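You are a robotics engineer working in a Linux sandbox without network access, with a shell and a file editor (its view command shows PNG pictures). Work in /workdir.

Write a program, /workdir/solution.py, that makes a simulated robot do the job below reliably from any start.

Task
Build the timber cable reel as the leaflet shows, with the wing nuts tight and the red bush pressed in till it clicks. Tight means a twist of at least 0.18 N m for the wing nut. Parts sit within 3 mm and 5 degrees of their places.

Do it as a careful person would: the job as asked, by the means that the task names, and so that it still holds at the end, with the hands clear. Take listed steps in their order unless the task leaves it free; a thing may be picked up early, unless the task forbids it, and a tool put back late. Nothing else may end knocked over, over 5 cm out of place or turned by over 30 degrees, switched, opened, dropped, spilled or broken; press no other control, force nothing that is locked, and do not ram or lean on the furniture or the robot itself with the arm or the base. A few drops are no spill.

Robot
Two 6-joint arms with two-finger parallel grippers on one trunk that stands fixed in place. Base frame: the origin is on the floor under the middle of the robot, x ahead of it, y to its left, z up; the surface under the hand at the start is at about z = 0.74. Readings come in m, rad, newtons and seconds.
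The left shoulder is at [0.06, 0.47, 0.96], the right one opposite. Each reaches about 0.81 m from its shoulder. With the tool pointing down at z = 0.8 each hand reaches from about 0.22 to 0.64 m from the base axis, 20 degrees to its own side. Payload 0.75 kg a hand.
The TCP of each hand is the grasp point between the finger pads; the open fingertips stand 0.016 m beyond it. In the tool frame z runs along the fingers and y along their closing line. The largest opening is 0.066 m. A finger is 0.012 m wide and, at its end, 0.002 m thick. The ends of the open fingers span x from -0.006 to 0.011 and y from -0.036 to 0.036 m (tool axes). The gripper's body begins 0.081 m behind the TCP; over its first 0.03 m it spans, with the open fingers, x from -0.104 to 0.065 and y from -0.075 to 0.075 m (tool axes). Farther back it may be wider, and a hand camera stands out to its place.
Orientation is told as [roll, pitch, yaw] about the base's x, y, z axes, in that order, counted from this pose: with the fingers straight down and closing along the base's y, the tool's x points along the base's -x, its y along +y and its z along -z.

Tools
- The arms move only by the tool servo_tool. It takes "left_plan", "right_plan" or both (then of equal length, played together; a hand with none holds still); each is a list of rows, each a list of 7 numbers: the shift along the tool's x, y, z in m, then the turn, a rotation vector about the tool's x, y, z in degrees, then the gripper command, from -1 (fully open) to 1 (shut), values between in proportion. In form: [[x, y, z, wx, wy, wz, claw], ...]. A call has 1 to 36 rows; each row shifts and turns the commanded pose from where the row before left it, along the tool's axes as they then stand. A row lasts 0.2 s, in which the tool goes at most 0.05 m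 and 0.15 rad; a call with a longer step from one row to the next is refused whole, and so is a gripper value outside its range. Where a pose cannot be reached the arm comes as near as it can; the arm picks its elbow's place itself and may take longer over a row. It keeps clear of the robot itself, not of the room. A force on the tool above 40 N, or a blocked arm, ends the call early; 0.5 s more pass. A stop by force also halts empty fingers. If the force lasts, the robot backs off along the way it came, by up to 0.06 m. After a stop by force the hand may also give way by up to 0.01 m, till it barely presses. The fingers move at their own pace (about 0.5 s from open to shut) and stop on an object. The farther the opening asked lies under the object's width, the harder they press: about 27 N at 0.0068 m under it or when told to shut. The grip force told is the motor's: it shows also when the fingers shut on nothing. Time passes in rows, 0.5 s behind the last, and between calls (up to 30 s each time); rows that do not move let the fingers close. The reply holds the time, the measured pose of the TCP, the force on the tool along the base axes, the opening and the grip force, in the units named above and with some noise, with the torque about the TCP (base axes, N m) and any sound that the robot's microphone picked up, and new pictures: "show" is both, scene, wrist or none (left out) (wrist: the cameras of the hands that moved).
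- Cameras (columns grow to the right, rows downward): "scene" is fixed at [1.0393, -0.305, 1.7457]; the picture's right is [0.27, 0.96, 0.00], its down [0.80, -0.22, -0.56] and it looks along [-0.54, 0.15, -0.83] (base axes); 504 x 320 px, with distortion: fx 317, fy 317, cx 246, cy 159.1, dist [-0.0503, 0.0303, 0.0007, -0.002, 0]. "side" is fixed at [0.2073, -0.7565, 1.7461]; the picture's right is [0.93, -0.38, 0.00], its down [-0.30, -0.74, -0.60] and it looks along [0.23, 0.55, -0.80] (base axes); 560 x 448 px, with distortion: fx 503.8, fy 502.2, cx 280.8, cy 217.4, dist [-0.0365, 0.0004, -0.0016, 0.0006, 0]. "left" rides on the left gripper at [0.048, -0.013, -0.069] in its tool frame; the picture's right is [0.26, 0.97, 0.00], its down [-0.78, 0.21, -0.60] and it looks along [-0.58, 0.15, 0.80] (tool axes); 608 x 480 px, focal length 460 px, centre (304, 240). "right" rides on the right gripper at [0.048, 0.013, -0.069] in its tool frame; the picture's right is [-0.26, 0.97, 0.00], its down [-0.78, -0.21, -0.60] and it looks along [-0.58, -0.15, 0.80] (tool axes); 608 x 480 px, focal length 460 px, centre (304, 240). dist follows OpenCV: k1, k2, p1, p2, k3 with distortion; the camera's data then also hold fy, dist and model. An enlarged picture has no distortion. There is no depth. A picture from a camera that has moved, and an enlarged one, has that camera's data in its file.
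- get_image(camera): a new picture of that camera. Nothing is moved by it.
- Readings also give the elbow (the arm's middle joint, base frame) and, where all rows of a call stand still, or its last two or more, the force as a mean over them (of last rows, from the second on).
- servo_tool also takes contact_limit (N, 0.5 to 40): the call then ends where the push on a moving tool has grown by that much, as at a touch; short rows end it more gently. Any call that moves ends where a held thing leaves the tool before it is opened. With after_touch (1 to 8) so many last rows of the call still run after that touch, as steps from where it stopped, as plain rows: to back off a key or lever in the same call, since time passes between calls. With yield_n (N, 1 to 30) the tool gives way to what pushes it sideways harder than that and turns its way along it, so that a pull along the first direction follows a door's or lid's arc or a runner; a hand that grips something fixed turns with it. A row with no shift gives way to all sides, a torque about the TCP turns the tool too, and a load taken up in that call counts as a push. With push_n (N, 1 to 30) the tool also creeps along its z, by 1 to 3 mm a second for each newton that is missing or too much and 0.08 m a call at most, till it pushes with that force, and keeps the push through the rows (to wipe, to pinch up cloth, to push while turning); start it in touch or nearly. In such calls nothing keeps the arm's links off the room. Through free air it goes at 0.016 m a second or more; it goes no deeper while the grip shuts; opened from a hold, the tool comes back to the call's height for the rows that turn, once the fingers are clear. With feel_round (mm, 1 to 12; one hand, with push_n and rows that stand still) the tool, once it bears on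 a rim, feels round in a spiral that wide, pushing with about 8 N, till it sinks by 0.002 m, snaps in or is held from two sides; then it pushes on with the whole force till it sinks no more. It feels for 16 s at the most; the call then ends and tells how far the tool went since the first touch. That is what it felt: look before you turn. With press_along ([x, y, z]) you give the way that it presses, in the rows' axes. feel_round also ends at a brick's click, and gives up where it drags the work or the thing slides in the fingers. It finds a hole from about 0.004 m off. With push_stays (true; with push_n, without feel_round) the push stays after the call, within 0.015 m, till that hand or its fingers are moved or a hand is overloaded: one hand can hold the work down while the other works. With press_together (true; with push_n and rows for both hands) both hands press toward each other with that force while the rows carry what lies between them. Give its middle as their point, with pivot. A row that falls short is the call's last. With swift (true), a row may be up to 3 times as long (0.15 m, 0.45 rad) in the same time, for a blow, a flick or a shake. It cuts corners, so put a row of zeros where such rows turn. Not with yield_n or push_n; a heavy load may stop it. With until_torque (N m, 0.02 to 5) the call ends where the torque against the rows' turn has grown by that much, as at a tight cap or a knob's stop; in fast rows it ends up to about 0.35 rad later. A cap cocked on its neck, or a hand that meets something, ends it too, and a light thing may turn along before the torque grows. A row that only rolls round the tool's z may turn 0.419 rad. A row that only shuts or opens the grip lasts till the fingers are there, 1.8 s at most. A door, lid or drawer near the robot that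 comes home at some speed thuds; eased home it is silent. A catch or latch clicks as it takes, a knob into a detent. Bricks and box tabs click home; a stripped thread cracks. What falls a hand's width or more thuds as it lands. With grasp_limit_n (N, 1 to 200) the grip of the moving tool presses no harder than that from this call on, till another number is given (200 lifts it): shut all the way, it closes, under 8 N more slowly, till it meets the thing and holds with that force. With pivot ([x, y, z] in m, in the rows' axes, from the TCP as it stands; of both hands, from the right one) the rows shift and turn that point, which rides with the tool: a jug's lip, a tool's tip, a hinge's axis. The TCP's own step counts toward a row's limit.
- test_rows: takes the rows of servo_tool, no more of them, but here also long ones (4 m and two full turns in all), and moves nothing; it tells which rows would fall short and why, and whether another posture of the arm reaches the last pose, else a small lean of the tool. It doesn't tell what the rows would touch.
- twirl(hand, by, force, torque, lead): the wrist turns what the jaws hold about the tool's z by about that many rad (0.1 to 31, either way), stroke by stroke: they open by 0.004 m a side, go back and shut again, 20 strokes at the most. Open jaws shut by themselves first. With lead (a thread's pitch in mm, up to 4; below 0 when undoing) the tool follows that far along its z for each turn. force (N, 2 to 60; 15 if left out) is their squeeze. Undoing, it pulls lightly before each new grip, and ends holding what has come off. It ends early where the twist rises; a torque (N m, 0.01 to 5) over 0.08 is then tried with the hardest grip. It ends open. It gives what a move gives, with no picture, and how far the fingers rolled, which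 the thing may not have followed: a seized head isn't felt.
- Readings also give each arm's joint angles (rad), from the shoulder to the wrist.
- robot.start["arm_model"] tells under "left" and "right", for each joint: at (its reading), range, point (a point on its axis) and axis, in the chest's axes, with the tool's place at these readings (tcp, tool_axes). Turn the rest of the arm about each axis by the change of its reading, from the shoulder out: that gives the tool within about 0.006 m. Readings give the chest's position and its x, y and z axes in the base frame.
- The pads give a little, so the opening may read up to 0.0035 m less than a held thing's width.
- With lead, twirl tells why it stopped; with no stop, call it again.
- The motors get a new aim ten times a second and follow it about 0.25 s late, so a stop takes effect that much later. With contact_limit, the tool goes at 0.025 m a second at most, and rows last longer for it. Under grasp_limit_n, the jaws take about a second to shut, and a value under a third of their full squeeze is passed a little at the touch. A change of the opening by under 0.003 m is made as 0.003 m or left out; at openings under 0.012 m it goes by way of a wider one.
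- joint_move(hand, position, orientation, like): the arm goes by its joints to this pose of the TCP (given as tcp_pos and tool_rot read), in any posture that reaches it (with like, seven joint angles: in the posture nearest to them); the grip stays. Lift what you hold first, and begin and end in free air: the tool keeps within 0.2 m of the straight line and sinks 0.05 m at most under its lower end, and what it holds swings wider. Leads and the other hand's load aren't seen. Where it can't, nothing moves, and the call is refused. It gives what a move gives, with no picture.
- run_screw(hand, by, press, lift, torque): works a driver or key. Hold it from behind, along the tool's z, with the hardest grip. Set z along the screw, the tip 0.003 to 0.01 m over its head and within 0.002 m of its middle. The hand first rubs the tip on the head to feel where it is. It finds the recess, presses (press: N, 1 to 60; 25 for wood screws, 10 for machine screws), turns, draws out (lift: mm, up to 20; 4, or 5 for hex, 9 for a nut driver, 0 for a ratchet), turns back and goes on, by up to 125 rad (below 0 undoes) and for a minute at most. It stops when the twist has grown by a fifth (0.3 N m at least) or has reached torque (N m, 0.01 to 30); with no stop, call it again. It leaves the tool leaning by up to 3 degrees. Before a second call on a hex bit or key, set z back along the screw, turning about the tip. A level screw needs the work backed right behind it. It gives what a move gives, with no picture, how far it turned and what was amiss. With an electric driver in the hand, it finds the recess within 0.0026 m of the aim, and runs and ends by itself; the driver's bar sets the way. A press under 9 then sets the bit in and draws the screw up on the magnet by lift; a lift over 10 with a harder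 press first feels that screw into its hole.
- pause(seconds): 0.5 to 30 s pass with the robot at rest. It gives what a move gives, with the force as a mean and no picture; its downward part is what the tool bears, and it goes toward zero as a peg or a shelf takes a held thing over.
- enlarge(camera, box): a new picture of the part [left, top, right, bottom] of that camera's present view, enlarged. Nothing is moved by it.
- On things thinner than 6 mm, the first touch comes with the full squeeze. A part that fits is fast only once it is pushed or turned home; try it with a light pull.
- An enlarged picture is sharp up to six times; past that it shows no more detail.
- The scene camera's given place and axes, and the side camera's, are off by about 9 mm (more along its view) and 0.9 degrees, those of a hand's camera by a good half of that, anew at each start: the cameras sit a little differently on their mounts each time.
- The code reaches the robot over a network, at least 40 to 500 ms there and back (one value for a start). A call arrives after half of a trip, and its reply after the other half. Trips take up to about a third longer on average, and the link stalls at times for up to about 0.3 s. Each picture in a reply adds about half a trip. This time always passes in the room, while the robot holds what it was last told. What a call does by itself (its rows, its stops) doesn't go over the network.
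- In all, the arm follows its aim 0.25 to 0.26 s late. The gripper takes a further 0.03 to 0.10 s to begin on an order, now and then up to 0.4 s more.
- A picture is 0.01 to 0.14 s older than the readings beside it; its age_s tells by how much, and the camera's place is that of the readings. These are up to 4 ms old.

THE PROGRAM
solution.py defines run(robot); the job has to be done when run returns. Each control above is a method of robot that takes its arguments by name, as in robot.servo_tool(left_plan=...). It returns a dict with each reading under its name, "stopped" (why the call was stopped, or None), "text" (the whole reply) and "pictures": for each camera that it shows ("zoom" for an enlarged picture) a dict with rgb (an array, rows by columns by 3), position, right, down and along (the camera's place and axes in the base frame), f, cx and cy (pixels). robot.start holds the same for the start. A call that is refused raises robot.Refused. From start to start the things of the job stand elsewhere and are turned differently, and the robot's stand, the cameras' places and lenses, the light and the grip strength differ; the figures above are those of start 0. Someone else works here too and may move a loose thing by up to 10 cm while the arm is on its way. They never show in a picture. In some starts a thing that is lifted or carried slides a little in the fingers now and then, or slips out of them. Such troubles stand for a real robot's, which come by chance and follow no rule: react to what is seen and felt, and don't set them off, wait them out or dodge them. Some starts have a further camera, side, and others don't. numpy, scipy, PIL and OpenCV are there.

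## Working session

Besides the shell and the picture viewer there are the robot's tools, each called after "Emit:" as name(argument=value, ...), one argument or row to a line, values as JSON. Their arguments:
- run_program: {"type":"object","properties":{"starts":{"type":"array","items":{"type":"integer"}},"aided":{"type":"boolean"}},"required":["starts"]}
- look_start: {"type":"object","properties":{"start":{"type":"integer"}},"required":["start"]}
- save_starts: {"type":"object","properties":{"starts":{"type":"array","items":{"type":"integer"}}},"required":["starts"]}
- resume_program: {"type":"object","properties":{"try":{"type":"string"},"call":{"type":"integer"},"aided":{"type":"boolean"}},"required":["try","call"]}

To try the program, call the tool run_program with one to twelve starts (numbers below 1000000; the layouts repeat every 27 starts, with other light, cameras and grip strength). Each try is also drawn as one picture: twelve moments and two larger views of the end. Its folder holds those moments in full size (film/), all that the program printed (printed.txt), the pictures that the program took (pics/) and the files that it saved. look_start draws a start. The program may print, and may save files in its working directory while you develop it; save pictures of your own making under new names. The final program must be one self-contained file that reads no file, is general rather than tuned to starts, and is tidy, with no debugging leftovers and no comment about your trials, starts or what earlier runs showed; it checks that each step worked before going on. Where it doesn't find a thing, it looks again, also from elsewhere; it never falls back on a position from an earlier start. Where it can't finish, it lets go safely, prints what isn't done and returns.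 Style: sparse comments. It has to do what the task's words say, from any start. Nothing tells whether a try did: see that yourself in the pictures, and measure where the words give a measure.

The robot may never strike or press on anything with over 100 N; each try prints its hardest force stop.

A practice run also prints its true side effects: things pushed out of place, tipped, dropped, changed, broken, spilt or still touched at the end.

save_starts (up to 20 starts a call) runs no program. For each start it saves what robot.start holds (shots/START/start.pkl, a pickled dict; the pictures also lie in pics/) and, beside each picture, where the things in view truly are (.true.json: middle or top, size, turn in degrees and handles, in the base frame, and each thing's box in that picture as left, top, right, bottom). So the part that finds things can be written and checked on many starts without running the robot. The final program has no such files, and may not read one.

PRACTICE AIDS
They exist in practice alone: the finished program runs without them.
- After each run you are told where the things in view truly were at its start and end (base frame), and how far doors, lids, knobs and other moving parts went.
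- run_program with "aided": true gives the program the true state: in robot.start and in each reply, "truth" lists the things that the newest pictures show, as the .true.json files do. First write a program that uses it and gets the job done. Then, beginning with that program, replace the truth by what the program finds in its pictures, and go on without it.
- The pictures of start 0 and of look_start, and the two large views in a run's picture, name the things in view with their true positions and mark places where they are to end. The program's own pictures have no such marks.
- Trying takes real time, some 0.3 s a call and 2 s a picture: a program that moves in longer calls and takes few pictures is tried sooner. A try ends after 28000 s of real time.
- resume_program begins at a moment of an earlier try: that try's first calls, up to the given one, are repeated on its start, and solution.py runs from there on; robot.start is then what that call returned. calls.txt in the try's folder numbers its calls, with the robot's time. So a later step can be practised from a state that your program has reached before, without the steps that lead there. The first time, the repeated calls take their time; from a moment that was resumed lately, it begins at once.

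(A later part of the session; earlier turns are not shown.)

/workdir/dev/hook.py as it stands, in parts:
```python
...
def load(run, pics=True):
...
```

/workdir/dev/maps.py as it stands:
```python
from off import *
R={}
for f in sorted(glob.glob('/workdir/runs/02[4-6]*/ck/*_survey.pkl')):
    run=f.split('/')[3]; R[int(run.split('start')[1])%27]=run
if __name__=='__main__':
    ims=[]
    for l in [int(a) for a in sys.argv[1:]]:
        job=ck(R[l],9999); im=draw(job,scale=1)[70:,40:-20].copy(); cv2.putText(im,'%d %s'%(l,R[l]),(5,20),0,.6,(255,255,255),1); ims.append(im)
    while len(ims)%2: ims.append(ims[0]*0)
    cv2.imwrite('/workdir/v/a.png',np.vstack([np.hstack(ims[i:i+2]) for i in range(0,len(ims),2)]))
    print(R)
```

View /workdir/v/a.png

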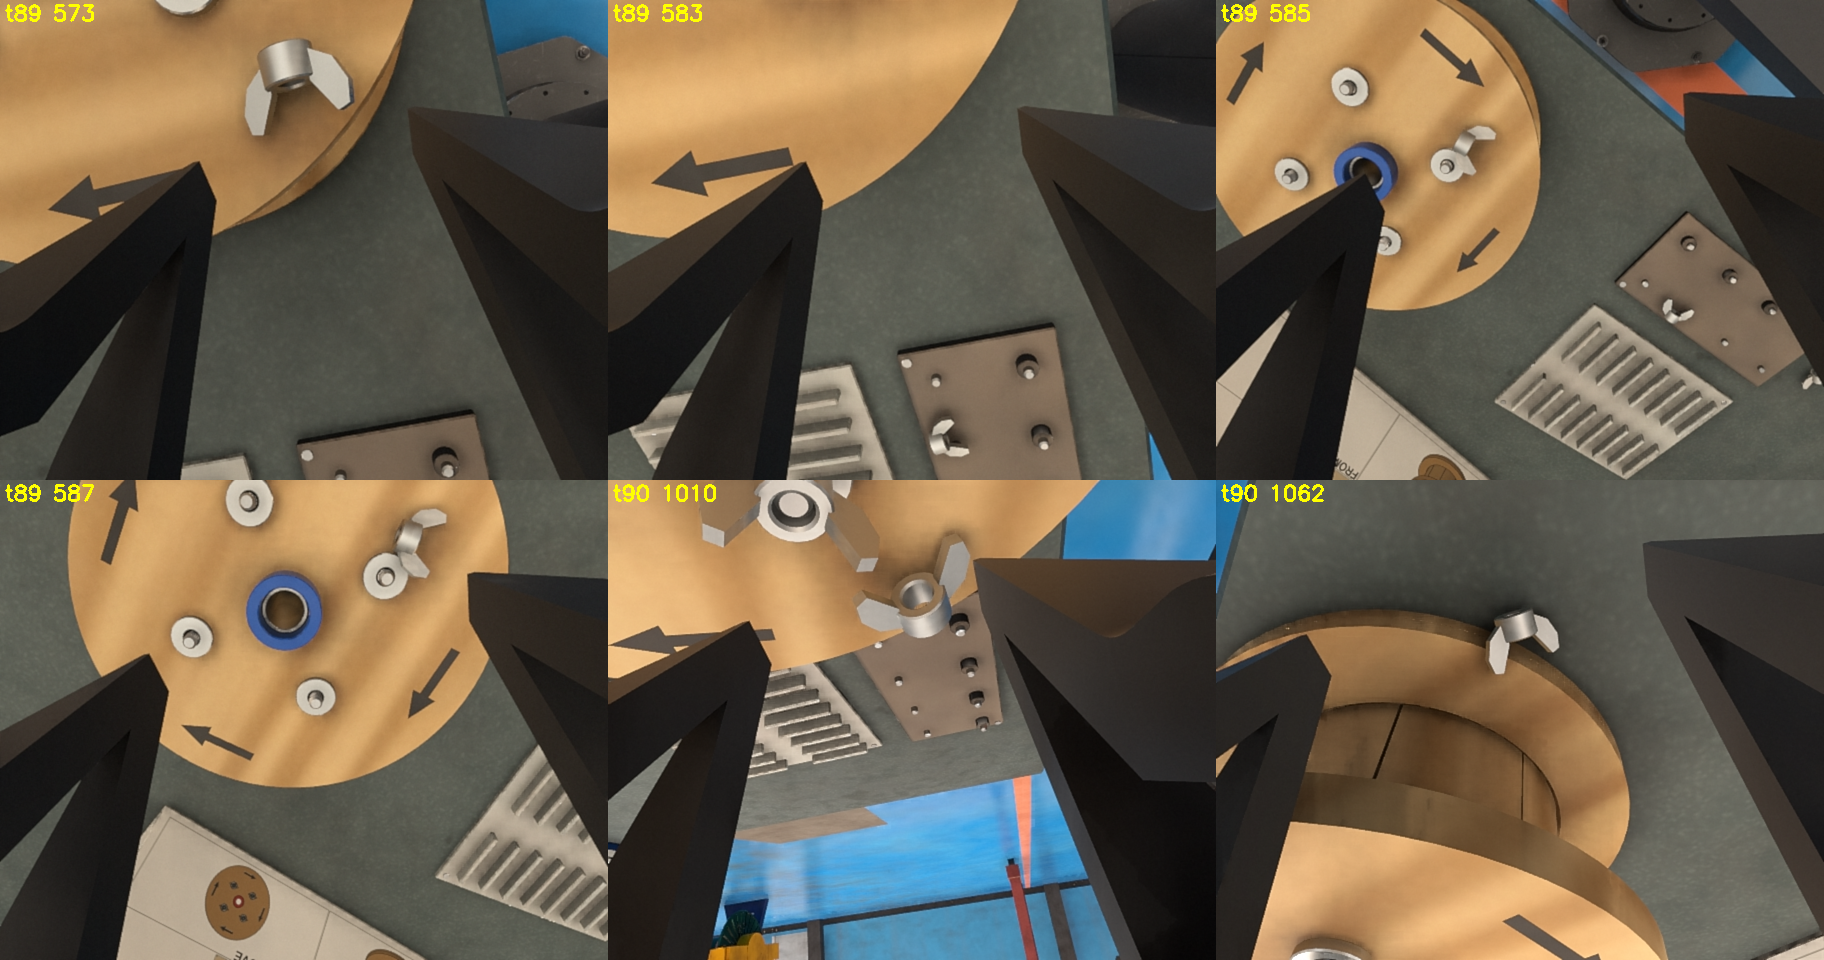

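```bash
cd /workdir/dev; cat ed.py; cat > fz.py <<'E'
import glob,numpy as np
from hook import load
F=[];G=[]
for d in sorted(glob.glob('/workdir/keep/028_start*')):
    L={n:(k,r) for n,name,k,r in load(d)}
    lines=[l.split() for l in open(d+'/dbg.txt') if l[:1].isdigit()]
    for l in lines:
        if l[2]=='settle' and int(l[0]) in L:
            k,r=L[int(l[0])]
            for s in('right','left'):
                if s+'_plan' in k: F.append(r[s+'_contact_force']+[int(d[-2:]),int(l[0])])
        if l[2]=='touch':
            k,r=L[int(l[0])]
            for s in('right','left'):
                if s+'_plan' in k: G.append([r[s+'_contact_force'][2],float(l[3])])
F=np.array(F);G=np.array(G); print(len(F),np.percentile(F[:,2],(1,10,50,90,97,99,99.7))); print(F[F[:,2]>8].round())
for b in(3,7,11,15): print(b,(G[:,1]==b).sum(),np.percentile(G[G[:,1]==b,0],(5,25,50,75,95)) if (G[:,1]==b).any() else '')
E
python3 fz.py; cat dry.py
```

```text
def edit(p,*pairs):
    p='/workdir/src/'+p; s=open(p).read()
    for a,b in zip(pairs[::2],pairs[1::2]):
        if isinstance(a,tuple):
            i=s.index(a[0]); j=s.index(a[1],i+1) if a[1] else len(s); s=s[:i]+b+s[j:]
        else:
            assert s.count(a)==1,(s.count(a),a); s=s.replace(a,b)
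    open(p,'w').write(s)
1148 [-6.353  -4.83   -0.3     3.2     3.9     4.5     7.6118]
[[ -6.   6.  31.  81. 224.]
 [  8.  -3.  13.  93. 408.]]
3 80 [ 5.495  8.075  9.5   12.725 15.85 ]
7 127 [ 5.66  8.9  11.1  14.45 20.38]
11 2 [ 8.795  9.575 10.55  11.525 12.305]
15 0 
"""Kinematic dry run of the planner over survey checkpoints."""
from maps import *
import off,lib,multiprocessing,traceback
EV=[]
def _log(*a):
    if a[0] in('pick','set','TROUBLE','fetch','shift','site','drag'): EV.append(a)
lib.log=_log
def follow(s,path,**k):
    path=list(path); s.parked=False
    for q in path:
        if meets_trunk(s.chain(q)[0],s.opening or s._w): EV.append(('TRUNK',s.side,at(s.true(q))*1e3)); break
    if path: s.q=path[-1]
    return True
Arm.follow=follow; Arm.send=lambda s,*a,**k:True; Arm._w=0.007
Arm.width=property(lambda s: s.opening if s.opening>0 else s._w)
Arm.twist=property(lambda s:0.0)
Arm.settle=lambda s,*a,**k:None
def dip(s,point,z,*a): s.q=s.dipped(point,z); return z
Arm.dip=dip
def press(s,goal,*a): s.glide(goal); return 0
Arm.press=press; Arm.touch_down=press
def roll(s,a,*x,**k): s.q=s.q+ROLL*a; return True
Arm.roll=roll; Arm.look=lambda s:True
_pick=Job.pick
def pick(s,arm,part,grasp): arm._w=grasp.width-1.5*MM; return _pick(s,arm,part,grasp)
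Job.pick=pick
_drag=Job.drag
def drag(s,t): s.right._w=.007; return _drag(s,t)
Job.drag=drag
Job.see=lambda s,v,part,*a:part.T
Job.see_reel=lambda s,*a,**k:s.reel
Job.see_held=lambda s,arm,v:(None,None)
Job.confirm=lambda s,*a:None
Job.find_reel=lambda s:s.view_of(s.right,at(s.reel),.36)
def aside(s,seat):
    if s.view_of(s.left, at(s.reel) + Z * 0.07, 0.36, lean=0.6, beside=True) is None: EV.append(('NOASIDE',))
    return s.reel@seat@inv(s.right.held)
Job.aim_from_aside=aside
def start_nut(s,seat):
    arm=s.right; seats = [moved(seat, Z * THREAD) @ flat(0, 0, 0, turn) for turn in TURNS]
    seat = min(seats, key=lambda seat: abs(arm.unchain(s.reel @ seat @ inv(arm.held))[5] + FIRST_TURN / 2))
    g=s.approach(seat,Z*.025); arm.line_up(g,at(arm.held)); return seat
Job.start_nut=start_nut
def wind(s,nut):
    arm=s.right; nut.T,arm.opening=s.reel@nut.begun,BY_WINGS.opening
    s.go(arm,s.by_wings(nut)@BACK); arm.glide(s.by_wings(nut)); arm.glide(arm.raised(arm.tool@BACK,0)); s.record(nut,moved(nut.begun,-Z*THREAD))
Job.wind=wind
Job.press_home=lambda s,b:s.record(b,b.begun)
def scatter(job,rng,kinds):
    for p in job.loose:
        if p.kind in kinds:
            h=job.heights(p); free=depth_in(job.top&(h==0))
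            for _ in range(500):
                if p.kind is NUT: xy=np.array([rng.uniform(.24,.7),rng.uniform(-.5,.45)])
                else: xy=p.middle[:2]+heading(rng.uniform(0,7))[:2]*rng.uniform(.03,.1)
                if free[cell_of(xy)]>(p.rest.extent+2*MM) and min(norm(xy-a.base[:2]) for a in job.arms)<.68 and xy[0]>.23:
                    p.T=flat(*xy,BENCH,rng.uniform(0,7))@p.rest.T; break
def one(arg):
    l,seed=arg; del EV[:]; job=ck(R[l],9999); t=time.process_time()
    for a in job.arms: a.parked=False
    if seed: scatter(job,np.random.default_rng(seed*100+l),(NUT,BUSH,TUBE) if seed%2==0 else (NUT,))
    err=None
    try:
        for i in range(90):
            if not job.step(): break
        else: raise Trouble('loop')
    except Exception as e:
        err=repr(e) if isinstance(e,Trouble) else traceback.format_exc()
        os.chdir('/tmp'); save(job,'/tmp/dry_%d_%d.pkl'%(l,seed))
    picks=[e for e in EV if e[0]=='pick']
    out='%2d/%d built %2d picks %s cpu %.0f'%(l,seed,len(job.built),' '.join('%s%d'%(k.name[:2],sum(e[2]==k.name for e in picks)) for k in KINDS),time.process_time()-t)
    out+=' '+str([e for e in EV if e[0] in('TRUNK','NOASIDE')][:2] or '')
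    if err: out+=' '+err+str([(p.kind.name[:4],np.round(p.middle[:2],3).tolist()) for p in job.loose if p.kind.name in err])
    if os.environ.get('V'): out+='\n'+'\n'.join(' '.join(map(str,e)) for e in EV)
    return out
if __name__=='__main__':
    seeds=[int(s) for s in sys.argv[1].split(',')]; ls=[int(a) for a in sys.argv[2:]] or sorted(R)
    with multiprocessing.Pool(2) as P:
        for o in P.imap(one,[(l,s) for s in seeds for l in ls]): print(o,flush=True)
```

```bash
cd /workdir; ls; cat mk.sh; wc -l src/*; cat src/a_math.py src/b_arm.py
```

```text
__pycache__
dev
keep
mk.sh
mont.py
pics
runs
shots
solution.py
src
start0
top.py
v
#!/bin/sh
cd /workdir; cat src/[a-w]_*.py "$@" > solution.py; python3 -m py_compile solution.py
   123 src/a_math.py
   327 src/b_arm.py
   290 src/c_vision.py
   233 src/d_parts.py
   111 src/e_calib.py
   244 src/f_site.py
   367 src/g_hands.py
   229 src/h_survey.py
   453 src/i_job.py
    98 src/x_dev.py
    19 src/y_exp.py
  2494 total
"""Builds the timber cable reel: tube, eight staves, upper flange, washers, wing nuts, red bush."""
import contextlib
import copy
import functools
import itertools

import cv2
import numpy as np
from scipy.optimize import least_squares
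from scipy.spatial import ConvexHull

cv2.setNumThreads(1)
MM = 0.001
DEG = np.pi / 180
BENCH = 0.74
X, Y, Z = np.eye(3)


class Trouble(Exception):
    """A step did not work out."""


# ---------------------------------------------------------------- poses

def unit(v):
    return v / (np.linalg.norm(v, axis=-1, keepdims=True) + 1e-12)


def norm(v):
    return float(np.linalg.norm(v))


def first(pair):
    return pair[0]


def wrap(a, period=2 * np.pi):
    return (a + period / 2) % period - period / 2


def heading(a):
    return np.array([np.cos(a), np.sin(a), 0.0])


def bearing(v):
    return float(np.arctan2(v[1], v[0]))


def rot(v):
    return cv2.Rodrigues(np.asarray(v, float))[0]


def rotvec(R):
    v = 0.5 * np.array([R[2, 1] - R[1, 2], R[0, 2] - R[2, 0], R[1, 0] - R[0, 1]])
    s, c = norm(v), (R[0, 0] + R[1, 1] + R[2, 2] - 1) / 2
    if s < 1e-6:
        return v if c > 0 else cv2.Rodrigues(np.ascontiguousarray(R[:3, :3]))[0].ravel()
    return v * np.arctan2(s, c) / s


def swing(a, b):
    """The least rotation that takes direction a to direction b."""
    v = np.cross(a, b)
    return rot(unit(v) * np.arctan2(norm(v), a @ b))


def pose(p=(0, 0, 0), R=None):
    T = np.eye(4)
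    T[:3, 3] = p
    if R is not None:
        T[:3, :3] = R
    return T


def flat(x, y, z, yaw=0.0):
    return pose((x, y, z), rot(Z * yaw))


def inv(T):
    return pose(-T[:3, :3].T @ T[:3, 3], T[:3, :3].T)


def put(T, P):
    return np.asarray(P, float) @ T[:3, :3].T + T[:3, 3]


def at(T):
    return T[:3, 3].copy()


def yaw_of(T):
    return bearing(T[:3, 0])


def lean_of(T):
    return float(np.arccos(np.clip(T[2, 2], -1, 1)))


def moved(T, v):
    return pose(v) @ T


def nudge(T, d):
    """T shifted by d[:3] and turned about its own origin by d[3:], both along the outer axes."""
    return pose(T[:3, 3] + d[:3], rot(d[3:]) @ T[:3, :3])


def gap(A, B):
    """The nudge that takes B to A."""
    return np.r_[A[:3, 3] - B[:3, 3], rotvec(A[:3, :3] @ B[:3, :3].T)]


def levelled(T):
    return pose(at(T), swing(T[:3, 2], Z) @ T[:3, :3])


def skew(v):
    return np.array([[0, -v[2], v[1]], [v[2], 0, -v[0]], [-v[1], v[0], 0]])


def downward(yaw, pitch=0.0):
    """Tool axes with the camera looking toward yaw, the fingers leaning that way by pitch."""
    return rot(Z * yaw) @ rot(-Y * pitch) @ np.diag([-1.0, 1.0, -1.0])


# ---------------------------------------------------------------- arms

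WRIST_TO_TOOL = np.array([[0.0, 0, 1], [0, 1, 0], [-1, 0, 0]])
OPENING, TIP, PAD = 66 * MM, 15.7 * MM, 4 * MM
# Half the band in which friction holds each joint against its command, in rad; the shoulder's grows with its load.
STICTION = np.array([2.6, 2.0, 4.8, 4.0, 4.5, 4.2]) * 1e-3
SHOULDER, ROLL = np.eye(6)[[1, 5]]
# How far off a joint ends once it has been moved.
SCATTER = np.array([1.2, 2.6, 1.8, 2.0, 2.0, 2.0]) * 1e-3


class Arm:
    """One arm: its kinematics, the error of its readings and its moves. Poses are true poses."""

    def __init__(self, robot, side):
        self.robot, self.side, self.reply = robot, side, robot.start
        model = robot.start['arm_model'][side]
        joints = [0, 1, 3, 4, 5, 6]
        points = np.array(model['point'] + [model['tcp']])
        self.mirror = 1 if side == 'right' else -1
        self.signs = np.array([self.mirror, 1, 1, self.mirror, 1, self.mirror])
        self.base = points[1] + robot.start['chest position']
        self.links = [norm(points[b] - points[a]) for a, b in ((1, 3), (3, 5), (5, 7))]
        upper = points[3] - points[1]
        self.rest = np.arctan2(upper[2], upper[:2] @ unit(points[5, :2] - points[1, :2])) + model['at'][1]
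        self.limits = np.array(model['range'])[joints]
        self.error = np.zeros(16)
        self.load = 0.0
        self.slack = np.zeros(6)
        self.opening = OPENING
        self.doubt = 61
        self.looked = None
        self.parked = self.clicked = False
        self.part = self.grasp = self.held = None
        self.read(robot.start)
        self.lens = inv(self.chain(self.q)[0]) @ camera_pose(robot.start['pictures'][side])

    def chain(self, q):
        """Tool pose, joint axes and points on them, for the arm without errors."""
        turn = rot(Z * q[0])
        lift = self.rest - q[1]
        elbow = self.base + turn @ np.array([np.cos(lift), 0, np.sin(lift)]) * self.links[0]
        fore = turn @ rot(Y * (q[1] + q[2] - np.pi / 2))
        wrist = elbow + fore[:, 0] * self.links[1]
        hand = fore @ rot(X * q[3]) @ rot(Y * q[4])
        T = pose(wrist + hand[:, 0] * self.links[2], hand @ rot(X * q[5]) @ WRIST_TO_TOOL)
        axes = np.array([Z, turn[:, 1], turn[:, 1], fore[:, 0], hand[:, 1], hand[:, 0]])
        return T, axes, np.array([self.base, self.base, elbow, wrist, wrist, wrist])

    def place_wrist(self, azimuth, out, up, pointing):
        """The first five joints for a wrist place and a finger direction, or None."""
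        a, b, _ = self.links
        span = np.hypot(out, up)
        if not 0.12 < span < a + b - 1e-4:
            return None
        lift = np.arctan2(up, out) + np.arccos((a * a + span * span - b * b) / (2 * a * span))
        pitch = np.arctan2(up - a * np.sin(lift), out - a * np.cos(lift))
        d = (rot(Z * azimuth) @ rot(-Y * pitch)).T @ pointing
        shoulder = self.rest - lift
        return np.array([azimuth, shoulder, np.pi / 2 - shoulder - pitch,
                         np.arctan2(d[1], -d[2]), np.arccos(np.clip(d[0], -1, 1)), 0.0])

    def unchain(self, T):
        w = at(T) - T[:3, 2] * self.links[2] - self.base
        q = self.place_wrist(bearing(w), np.hypot(w[0], w[1]), w[2], T[:3, 2])
        if q is not None:
            x = self.chain(q)[0][:3, :3].T @ T[:3, 0]
            q[5] = np.arctan2(x[1], x[0])
        return q

    def torques(self, q, load):
        """Gravity's torque on each joint, from rough link masses."""
        T, axes, points = self.chain(q)
        places = np.array([(points[1] + points[2]) / 2, (points[2] + points[3]) / 2, put(T, (0, 0, -0.115)), at(T)])
        weights = np.array([7.8, 6.9, 8.8, load]) * (np.arange(6)[:, None] <= [1, 2, 4, 4])
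        arms = weights @ places - weights.sum(1)[:, None] * points
        return axes[:, 1] * arms[:, 0] - axes[:, 0] * arms[:, 1]

    def bend(self, q, load=None):
        """True joint angles less the read ones."""
        give = np.r_[0, self.error[12:16], 0]
        return self.error[:6] + give * (self.torques(q, self.load if load is None else load) - [0, 6, 3.5, 0, 0, 0])

    def true(self, q, load=None):
        return self.chain(q + self.bend(q, load))[0]

    def mount(self):
        return self.lens @ pose(self.error[6:9], rot(self.error[9:12]))

    def solve(self, T, spare=0.0):
        """Joint readings at which the tool truly is at T, or None."""
        aim = self.unchain(T)
        if aim is None:
            return None
        q = aim - self.bend(aim - self.bend(aim))
        room = np.minimum(q - self.limits[:, 0], self.limits[:, 1] - q)
        straight = np.pi / 2 - self.rest
        if room.min() < 0.08 + spare or q[2] < straight + 0.2 + spare or q[4] < 0.2 + spare or abs(q[3]) > 2.0:
            return None
        return q

    def read(self, reply):
        self.reply = reply
        angles = np.array(reply[self.side + '_joint angles'])[[0, 1, 3, 4, 5, 6]] * self.signs
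        roll, pitch, yaw = reply[self.side + '_tool_rot']
        T = pose(reply[self.side + '_tcp_pos'], rot(Z * yaw) @ rot(Y * pitch) @ rot(X * roll) @ downward(0))
        q = self.unchain(T)
        self.q = q if q is not None and np.abs(q - angles).max() < 0.02 else angles

    @property
    def tool(self):
        return self.true(self.q)

    @property
    def width(self):
        return self.reply[self.side + '_width']

    @property
    def twist(self):
        return self.reply[self.side + '_wrist_torque'][2]

    def send(self, rows, aim=None, **options):
        """Runs rows that take the joints' command to aim, or leave it. False if they ended early."""
        claw = float(np.clip(1 - 2 * self.opening / OPENING, -1, 1))
        rows = [[float(v) for v in row] + [claw] for row in rows]
        aim = self.q + self.slack if aim is None else aim
        self.parked = False
        self.read(self.robot.servo_tool(**{self.side + '_plan': rows}, **options))
        heard = self.reply['text'].partition('heard:')[2].partition('\n')[0]
        if heard: log('  HEARD', heard)
        self.clicked |= 'snap' in heard or 'click' in heard
        stopped = self.reply['stopped'] or 'out of reach' in self.reply['text']
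        self.slack = np.zeros(6) if stopped else aim - self.q
        return not stopped

    def follow(self, path, rest=0, show=None, bearing_on=False, lead=1, **options):
        """Runs through joint readings, leading each joint by its friction. False if it ended early."""
        path = list(path)
        band = lead * (STICTION + SHOULDER * 0.0017 * abs(self.torques(path[-1], self.load)[1]))
        while path:
            last, slack, rows = self.q, np.clip(self.slack, -band, band), []
            T = self.chain(last + self.slack)[0]
            while path and len(rows) < 30:
                q = path.pop(0)
                slack = np.where(np.abs(q - last) > 4e-4, np.sign(q - last) * band, slack)
                U = self.chain(q + slack)[0]
                d = gap(inv(T) @ U, np.eye(4))
                count = int(max(norm(d[:3]) / 0.049, norm(d[3:]) / 0.148)) + 1
                rows += [np.r_[rot(-d[3:] * k / count) @ d[:3], d[3:] / DEG] / count for k in range(count)]
                T, last = U, q
            rows += [np.zeros(6)] * (0 if path else rest)
            if not self.send(rows, last + slack, **options, **({'show': show} if show and not path else {})):
                return False
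            if lead and not bearing_on:
                self.slack = np.clip(self.slack, -band, band)
        return True

    def arc(self, start, goal):
        """Joint readings from start to goal, with the wrist going round the shoulder."""
        ends = []
        for q in (start, goal):
            T, _, points = self.chain(q)
            w = points[3] - self.base
            ends.append(np.r_[q[0], w @ heading(q[0]), w[2], rot(-Z * q[0]) @ T[:3, 2], q[5] + q[3] * np.cos(q[4])])
        d = ends[1] - ends[0]
        shift = norm(at(self.chain(goal)[0]) - at(self.chain(start)[0]))
        path = []
        for t in eased(max(shift / 0.038, abs(d[0]) / 0.085, np.hypot(norm(d[3:6]), d[6] - d[0]) / 0.125))[:-1]:
            s = ends[0] + t * d
            pointing = unit(s[3:6])
            up = s[2] + self.links[2] * (s[5] - pointing[2])
            q = self.place_wrist(s[0], min(s[1], np.sqrt(0.603 ** 2 - up ** 2)), up, rot(Z * s[0]) @ pointing)
            q[5] = s[6] - q[3] * np.cos(q[4])
            path.append(np.clip(q, self.limits[:, 0] + 0.06, self.limits[:, 1] - 0.06))
        return path + [goal]

    def line(self, start, goal, step=0.025):
        """Joint readings along the straight way between two poses."""
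        d = gap(goal, start)
        path = [self.solve(nudge(start, d * t), -0.06) for t in eased(max(norm(d[:3]) / step, norm(d[3:]) / 0.11))]
        if any(q is None for q in path) or np.abs(np.diff(path + path[-1:], axis=0)).max() > 1.0:
            raise Trouble('the %s hand cannot go straight there' % self.side)
        return path

    def glide(self, goal, step=0.025, **options):
        return self.follow(self.line(self.tool, goal, step), **options)

    def raised(self, T, height):
        """T lifted to that height, and drawn in as far as the arm's reach asks."""
        inward = -heading(bearing(at(T) - self.base))
        for pull in np.arange(0, 0.2, 0.01):
            U = moved(T, Z * max(height - T[2, 3], 0) + inward * pull)
            if self.solve(U, -0.04) is not None:
                return U
        raise Trouble('the %s hand cannot rise there' % self.side)

    def rise(self, T, height):
        """Joint readings from T up to that height."""
        steps = eased((height - T[2, 3]) / 0.035) if height > T[2, 3] + 0.003 else []
        return [self.solve(self.raised(T, T[2, 3] + t * (height - T[2, 3])), -0.06) for t in steps]

    def across(self, start, goal):
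        """Like arc, but by way of an upright hand where the wrist would pass through straight."""
        path = self.arc(start, goal)
        if min(q[4] for q in path) < min(start[4], goal[4], 0.3) - 0.03:
            middle = self.chain(path[len(path) // 2])[0]
            upright = self.raised(pose(at(middle), swing(middle[:3, 2], -Z) @ middle[:3, :3]), 0)
            via = self.solve(upright, -0.06)
            path = self.arc(start, via) + self.arc(via, goal)
        return path

    def viewpoint(self, target, R, distance, row=120):
        """The pose with axes R that has the target in that picture row, so far from the camera."""
        return pose(target - R @ put(self.mount(), unit(np.array([0, (row - 240) / 460, 1])) * distance), R)

    def jacobian(self, q, point):
        _, axes, places = self.chain(q + self.bend(q))
        return np.vstack([np.cross(axes, put(self.true(q), point) - places).T, axes.T])

    def dipped(self, point, z):
        """The joints as they are, but with the shoulder turned till that point of the tool is at z."""
        q = self.q
        for _ in range(2):
            q = q + SHOULDER * (z - put(self.true(q), point)[2]) / self.jacobian(q, point)[2, 1]
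        return q

    def settle(self, goal, point=(PAD, 0, 0.01), within=0.7 * MM, upright=None, tries=6):
        """Moves as few joints as will do, till that point of the tool is at its goal.

        Without upright, the point is only lined up, so that the shoulder alone will lower it to the goal."""
        weights = 1 / np.array([within, within, upright or 1, 0.02, 0.02, 0.025])
        for attempt in range(tries + 1):
            q = self.q if upright else self.dipped(point, put(goal, point)[2])
            miss = weights * gap(goal @ pose(point), self.true(q) @ pose(point))
            if norm(miss) < 1 + 0.1 * attempt or attempt == tries:
                log('  settle', attempt, miss / weights * 1e3, round((self.tool[2, 3] - goal[2, 3]) * 1e3, 1))
                return
            J = self.jacobian(q, point)
            J = (J if upright else J - np.outer(J[:, 1], J[2] / J[2, 1])) * weights[:, None]
            choices = []
            for moving in itertools.product((0, 1), repeat=6):
                step = np.linalg.solve((J * moving).T @ (J * moving) + 300 * np.eye(6), (J * moving).T @ miss)
                choices.append((norm(miss - J @ step) ** 2 + norm(J * moving * SCATTER) ** 2, step))
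            step = min(choices[1:], key=first)[1]
            if not upright and put(self.true(self.q + step), point)[2] < put(goal, point)[2] + 1.5 * MM:
                step -= SHOULDER * 0.006
            self.follow([self.q + step])

    def poise(self, goal, point, height):
        """The pose from which the shoulder alone lowers that point of the tool by height to its goal."""
        q = self.solve(goal, -0.06)
        if q is None:
            raise Trouble('the %s hand does not reach there' % self.side)
        return self.true(q + SHOULDER * height / self.jacobian(q, point)[2, 1])

    def line_up(self, goal, point):
        """Brings that point of the tool to just above its goal."""
        above = self.poise(goal, point, 6 * MM)
        self.follow(self.line(self.tool, moved(above, Z * 5 * MM), 0.012) + [self.solve(above, -0.06)])
        self.settle(goal, point)

    def dip(self, point, z, beyond, step=4 * MM):
        """Lowers that point to z by the shoulder alone, and gives its height once it is there or borne."""
        start = self.q
        for extra in np.arange(0, beyond + 1e-6, step):
            aim = self.dipped(point, z - extra)
            self.follow([start + SHOULDER * (aim - start)], bearing_on=True)
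            height = put(self.tool, point)[2]
            if height < z + 1.5 * MM:
                break
        log('  dip', extra * 1e3, round((height - z) * 1e3, 1))
        return height

    def borne_down(self, q, beyond):
        """The joints led past q by that much, so that the tool pushes straight down."""
        lever = self.jacobian(q, np.zeros(3))[2]
        push = np.array([0, lever[1], 0.6 * lever[2], 0, 0, 0])
        return q - push * beyond / (push @ lever)

    def press(self, goal, beyond, step=0.008):
        """Goes to the goal and bears down; gives how far above the goal the tool stays."""
        path = self.line(self.tool, goal, step)
        self.follow(path + [self.borne_down(path[-1], beyond)], bearing_on=True)
        return self.tool[2, 3] - goal[2, 3]

    def touch_down(self, goal):
        """Goes down to the goal and on, till something bears the tool."""
        self.glide(moved(goal, Z * 2 * MM), 0.008)
        start = self.q
        for beyond in np.arange(3, 20, 4) * MM:
            aim = self.dipped(np.zeros(3), goal[2, 3] - beyond)
            self.follow([start + SHOULDER * (aim - start)], bearing_on=True)
            if self.tool[2, 3] - goal[2, 3] + beyond > 3.5 * MM:
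                break
        log('  touch', beyond * 1e3, gap(self.tool, goal) * 1e3)
        return self.tool[2, 3] - goal[2, 3]

    def roll(self, angle, pace=0.4, **options):
        """Turns the last joint alone, by pace a row. False if it ended early."""
        count = int(abs(angle) / pace) + 1
        return self.send([ROLL * angle / DEG / count] * count, self.q + self.slack + ROLL * angle, **options)

    def grip(self, opening):
        """Sets the fingers, with any push taken off the arm."""
        self.opening = opening
        self.follow([self.q], rest=2, lead=0)

    def look(self):
        """A picture taken at rest."""
        if self.side not in self.reply['pictures'] or self.looked is self.reply:
            self.send([np.zeros(6)], show='wrist')
        self.looked = self.reply
        return View(self.reply['pictures'][self.side], self)


def eased(rows):
    """Shares of a way that takes that many rows at full pace, with a gentle start and end."""
    n = int(rows + 1.7) if rows > 0.3 else 1
    pace = np.minimum(np.minimum(np.arange(n) + 1, n - np.arange(n) - 0.3) / 2, 1)
    return np.cumsum(pace) / pace.sum()


def camera_pose(picture):
    u, _, v = np.linalg.svd(np.stack([picture['right'], picture['down'], picture['along']], 1))
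    return pose(picture['position'], u @ v)
```

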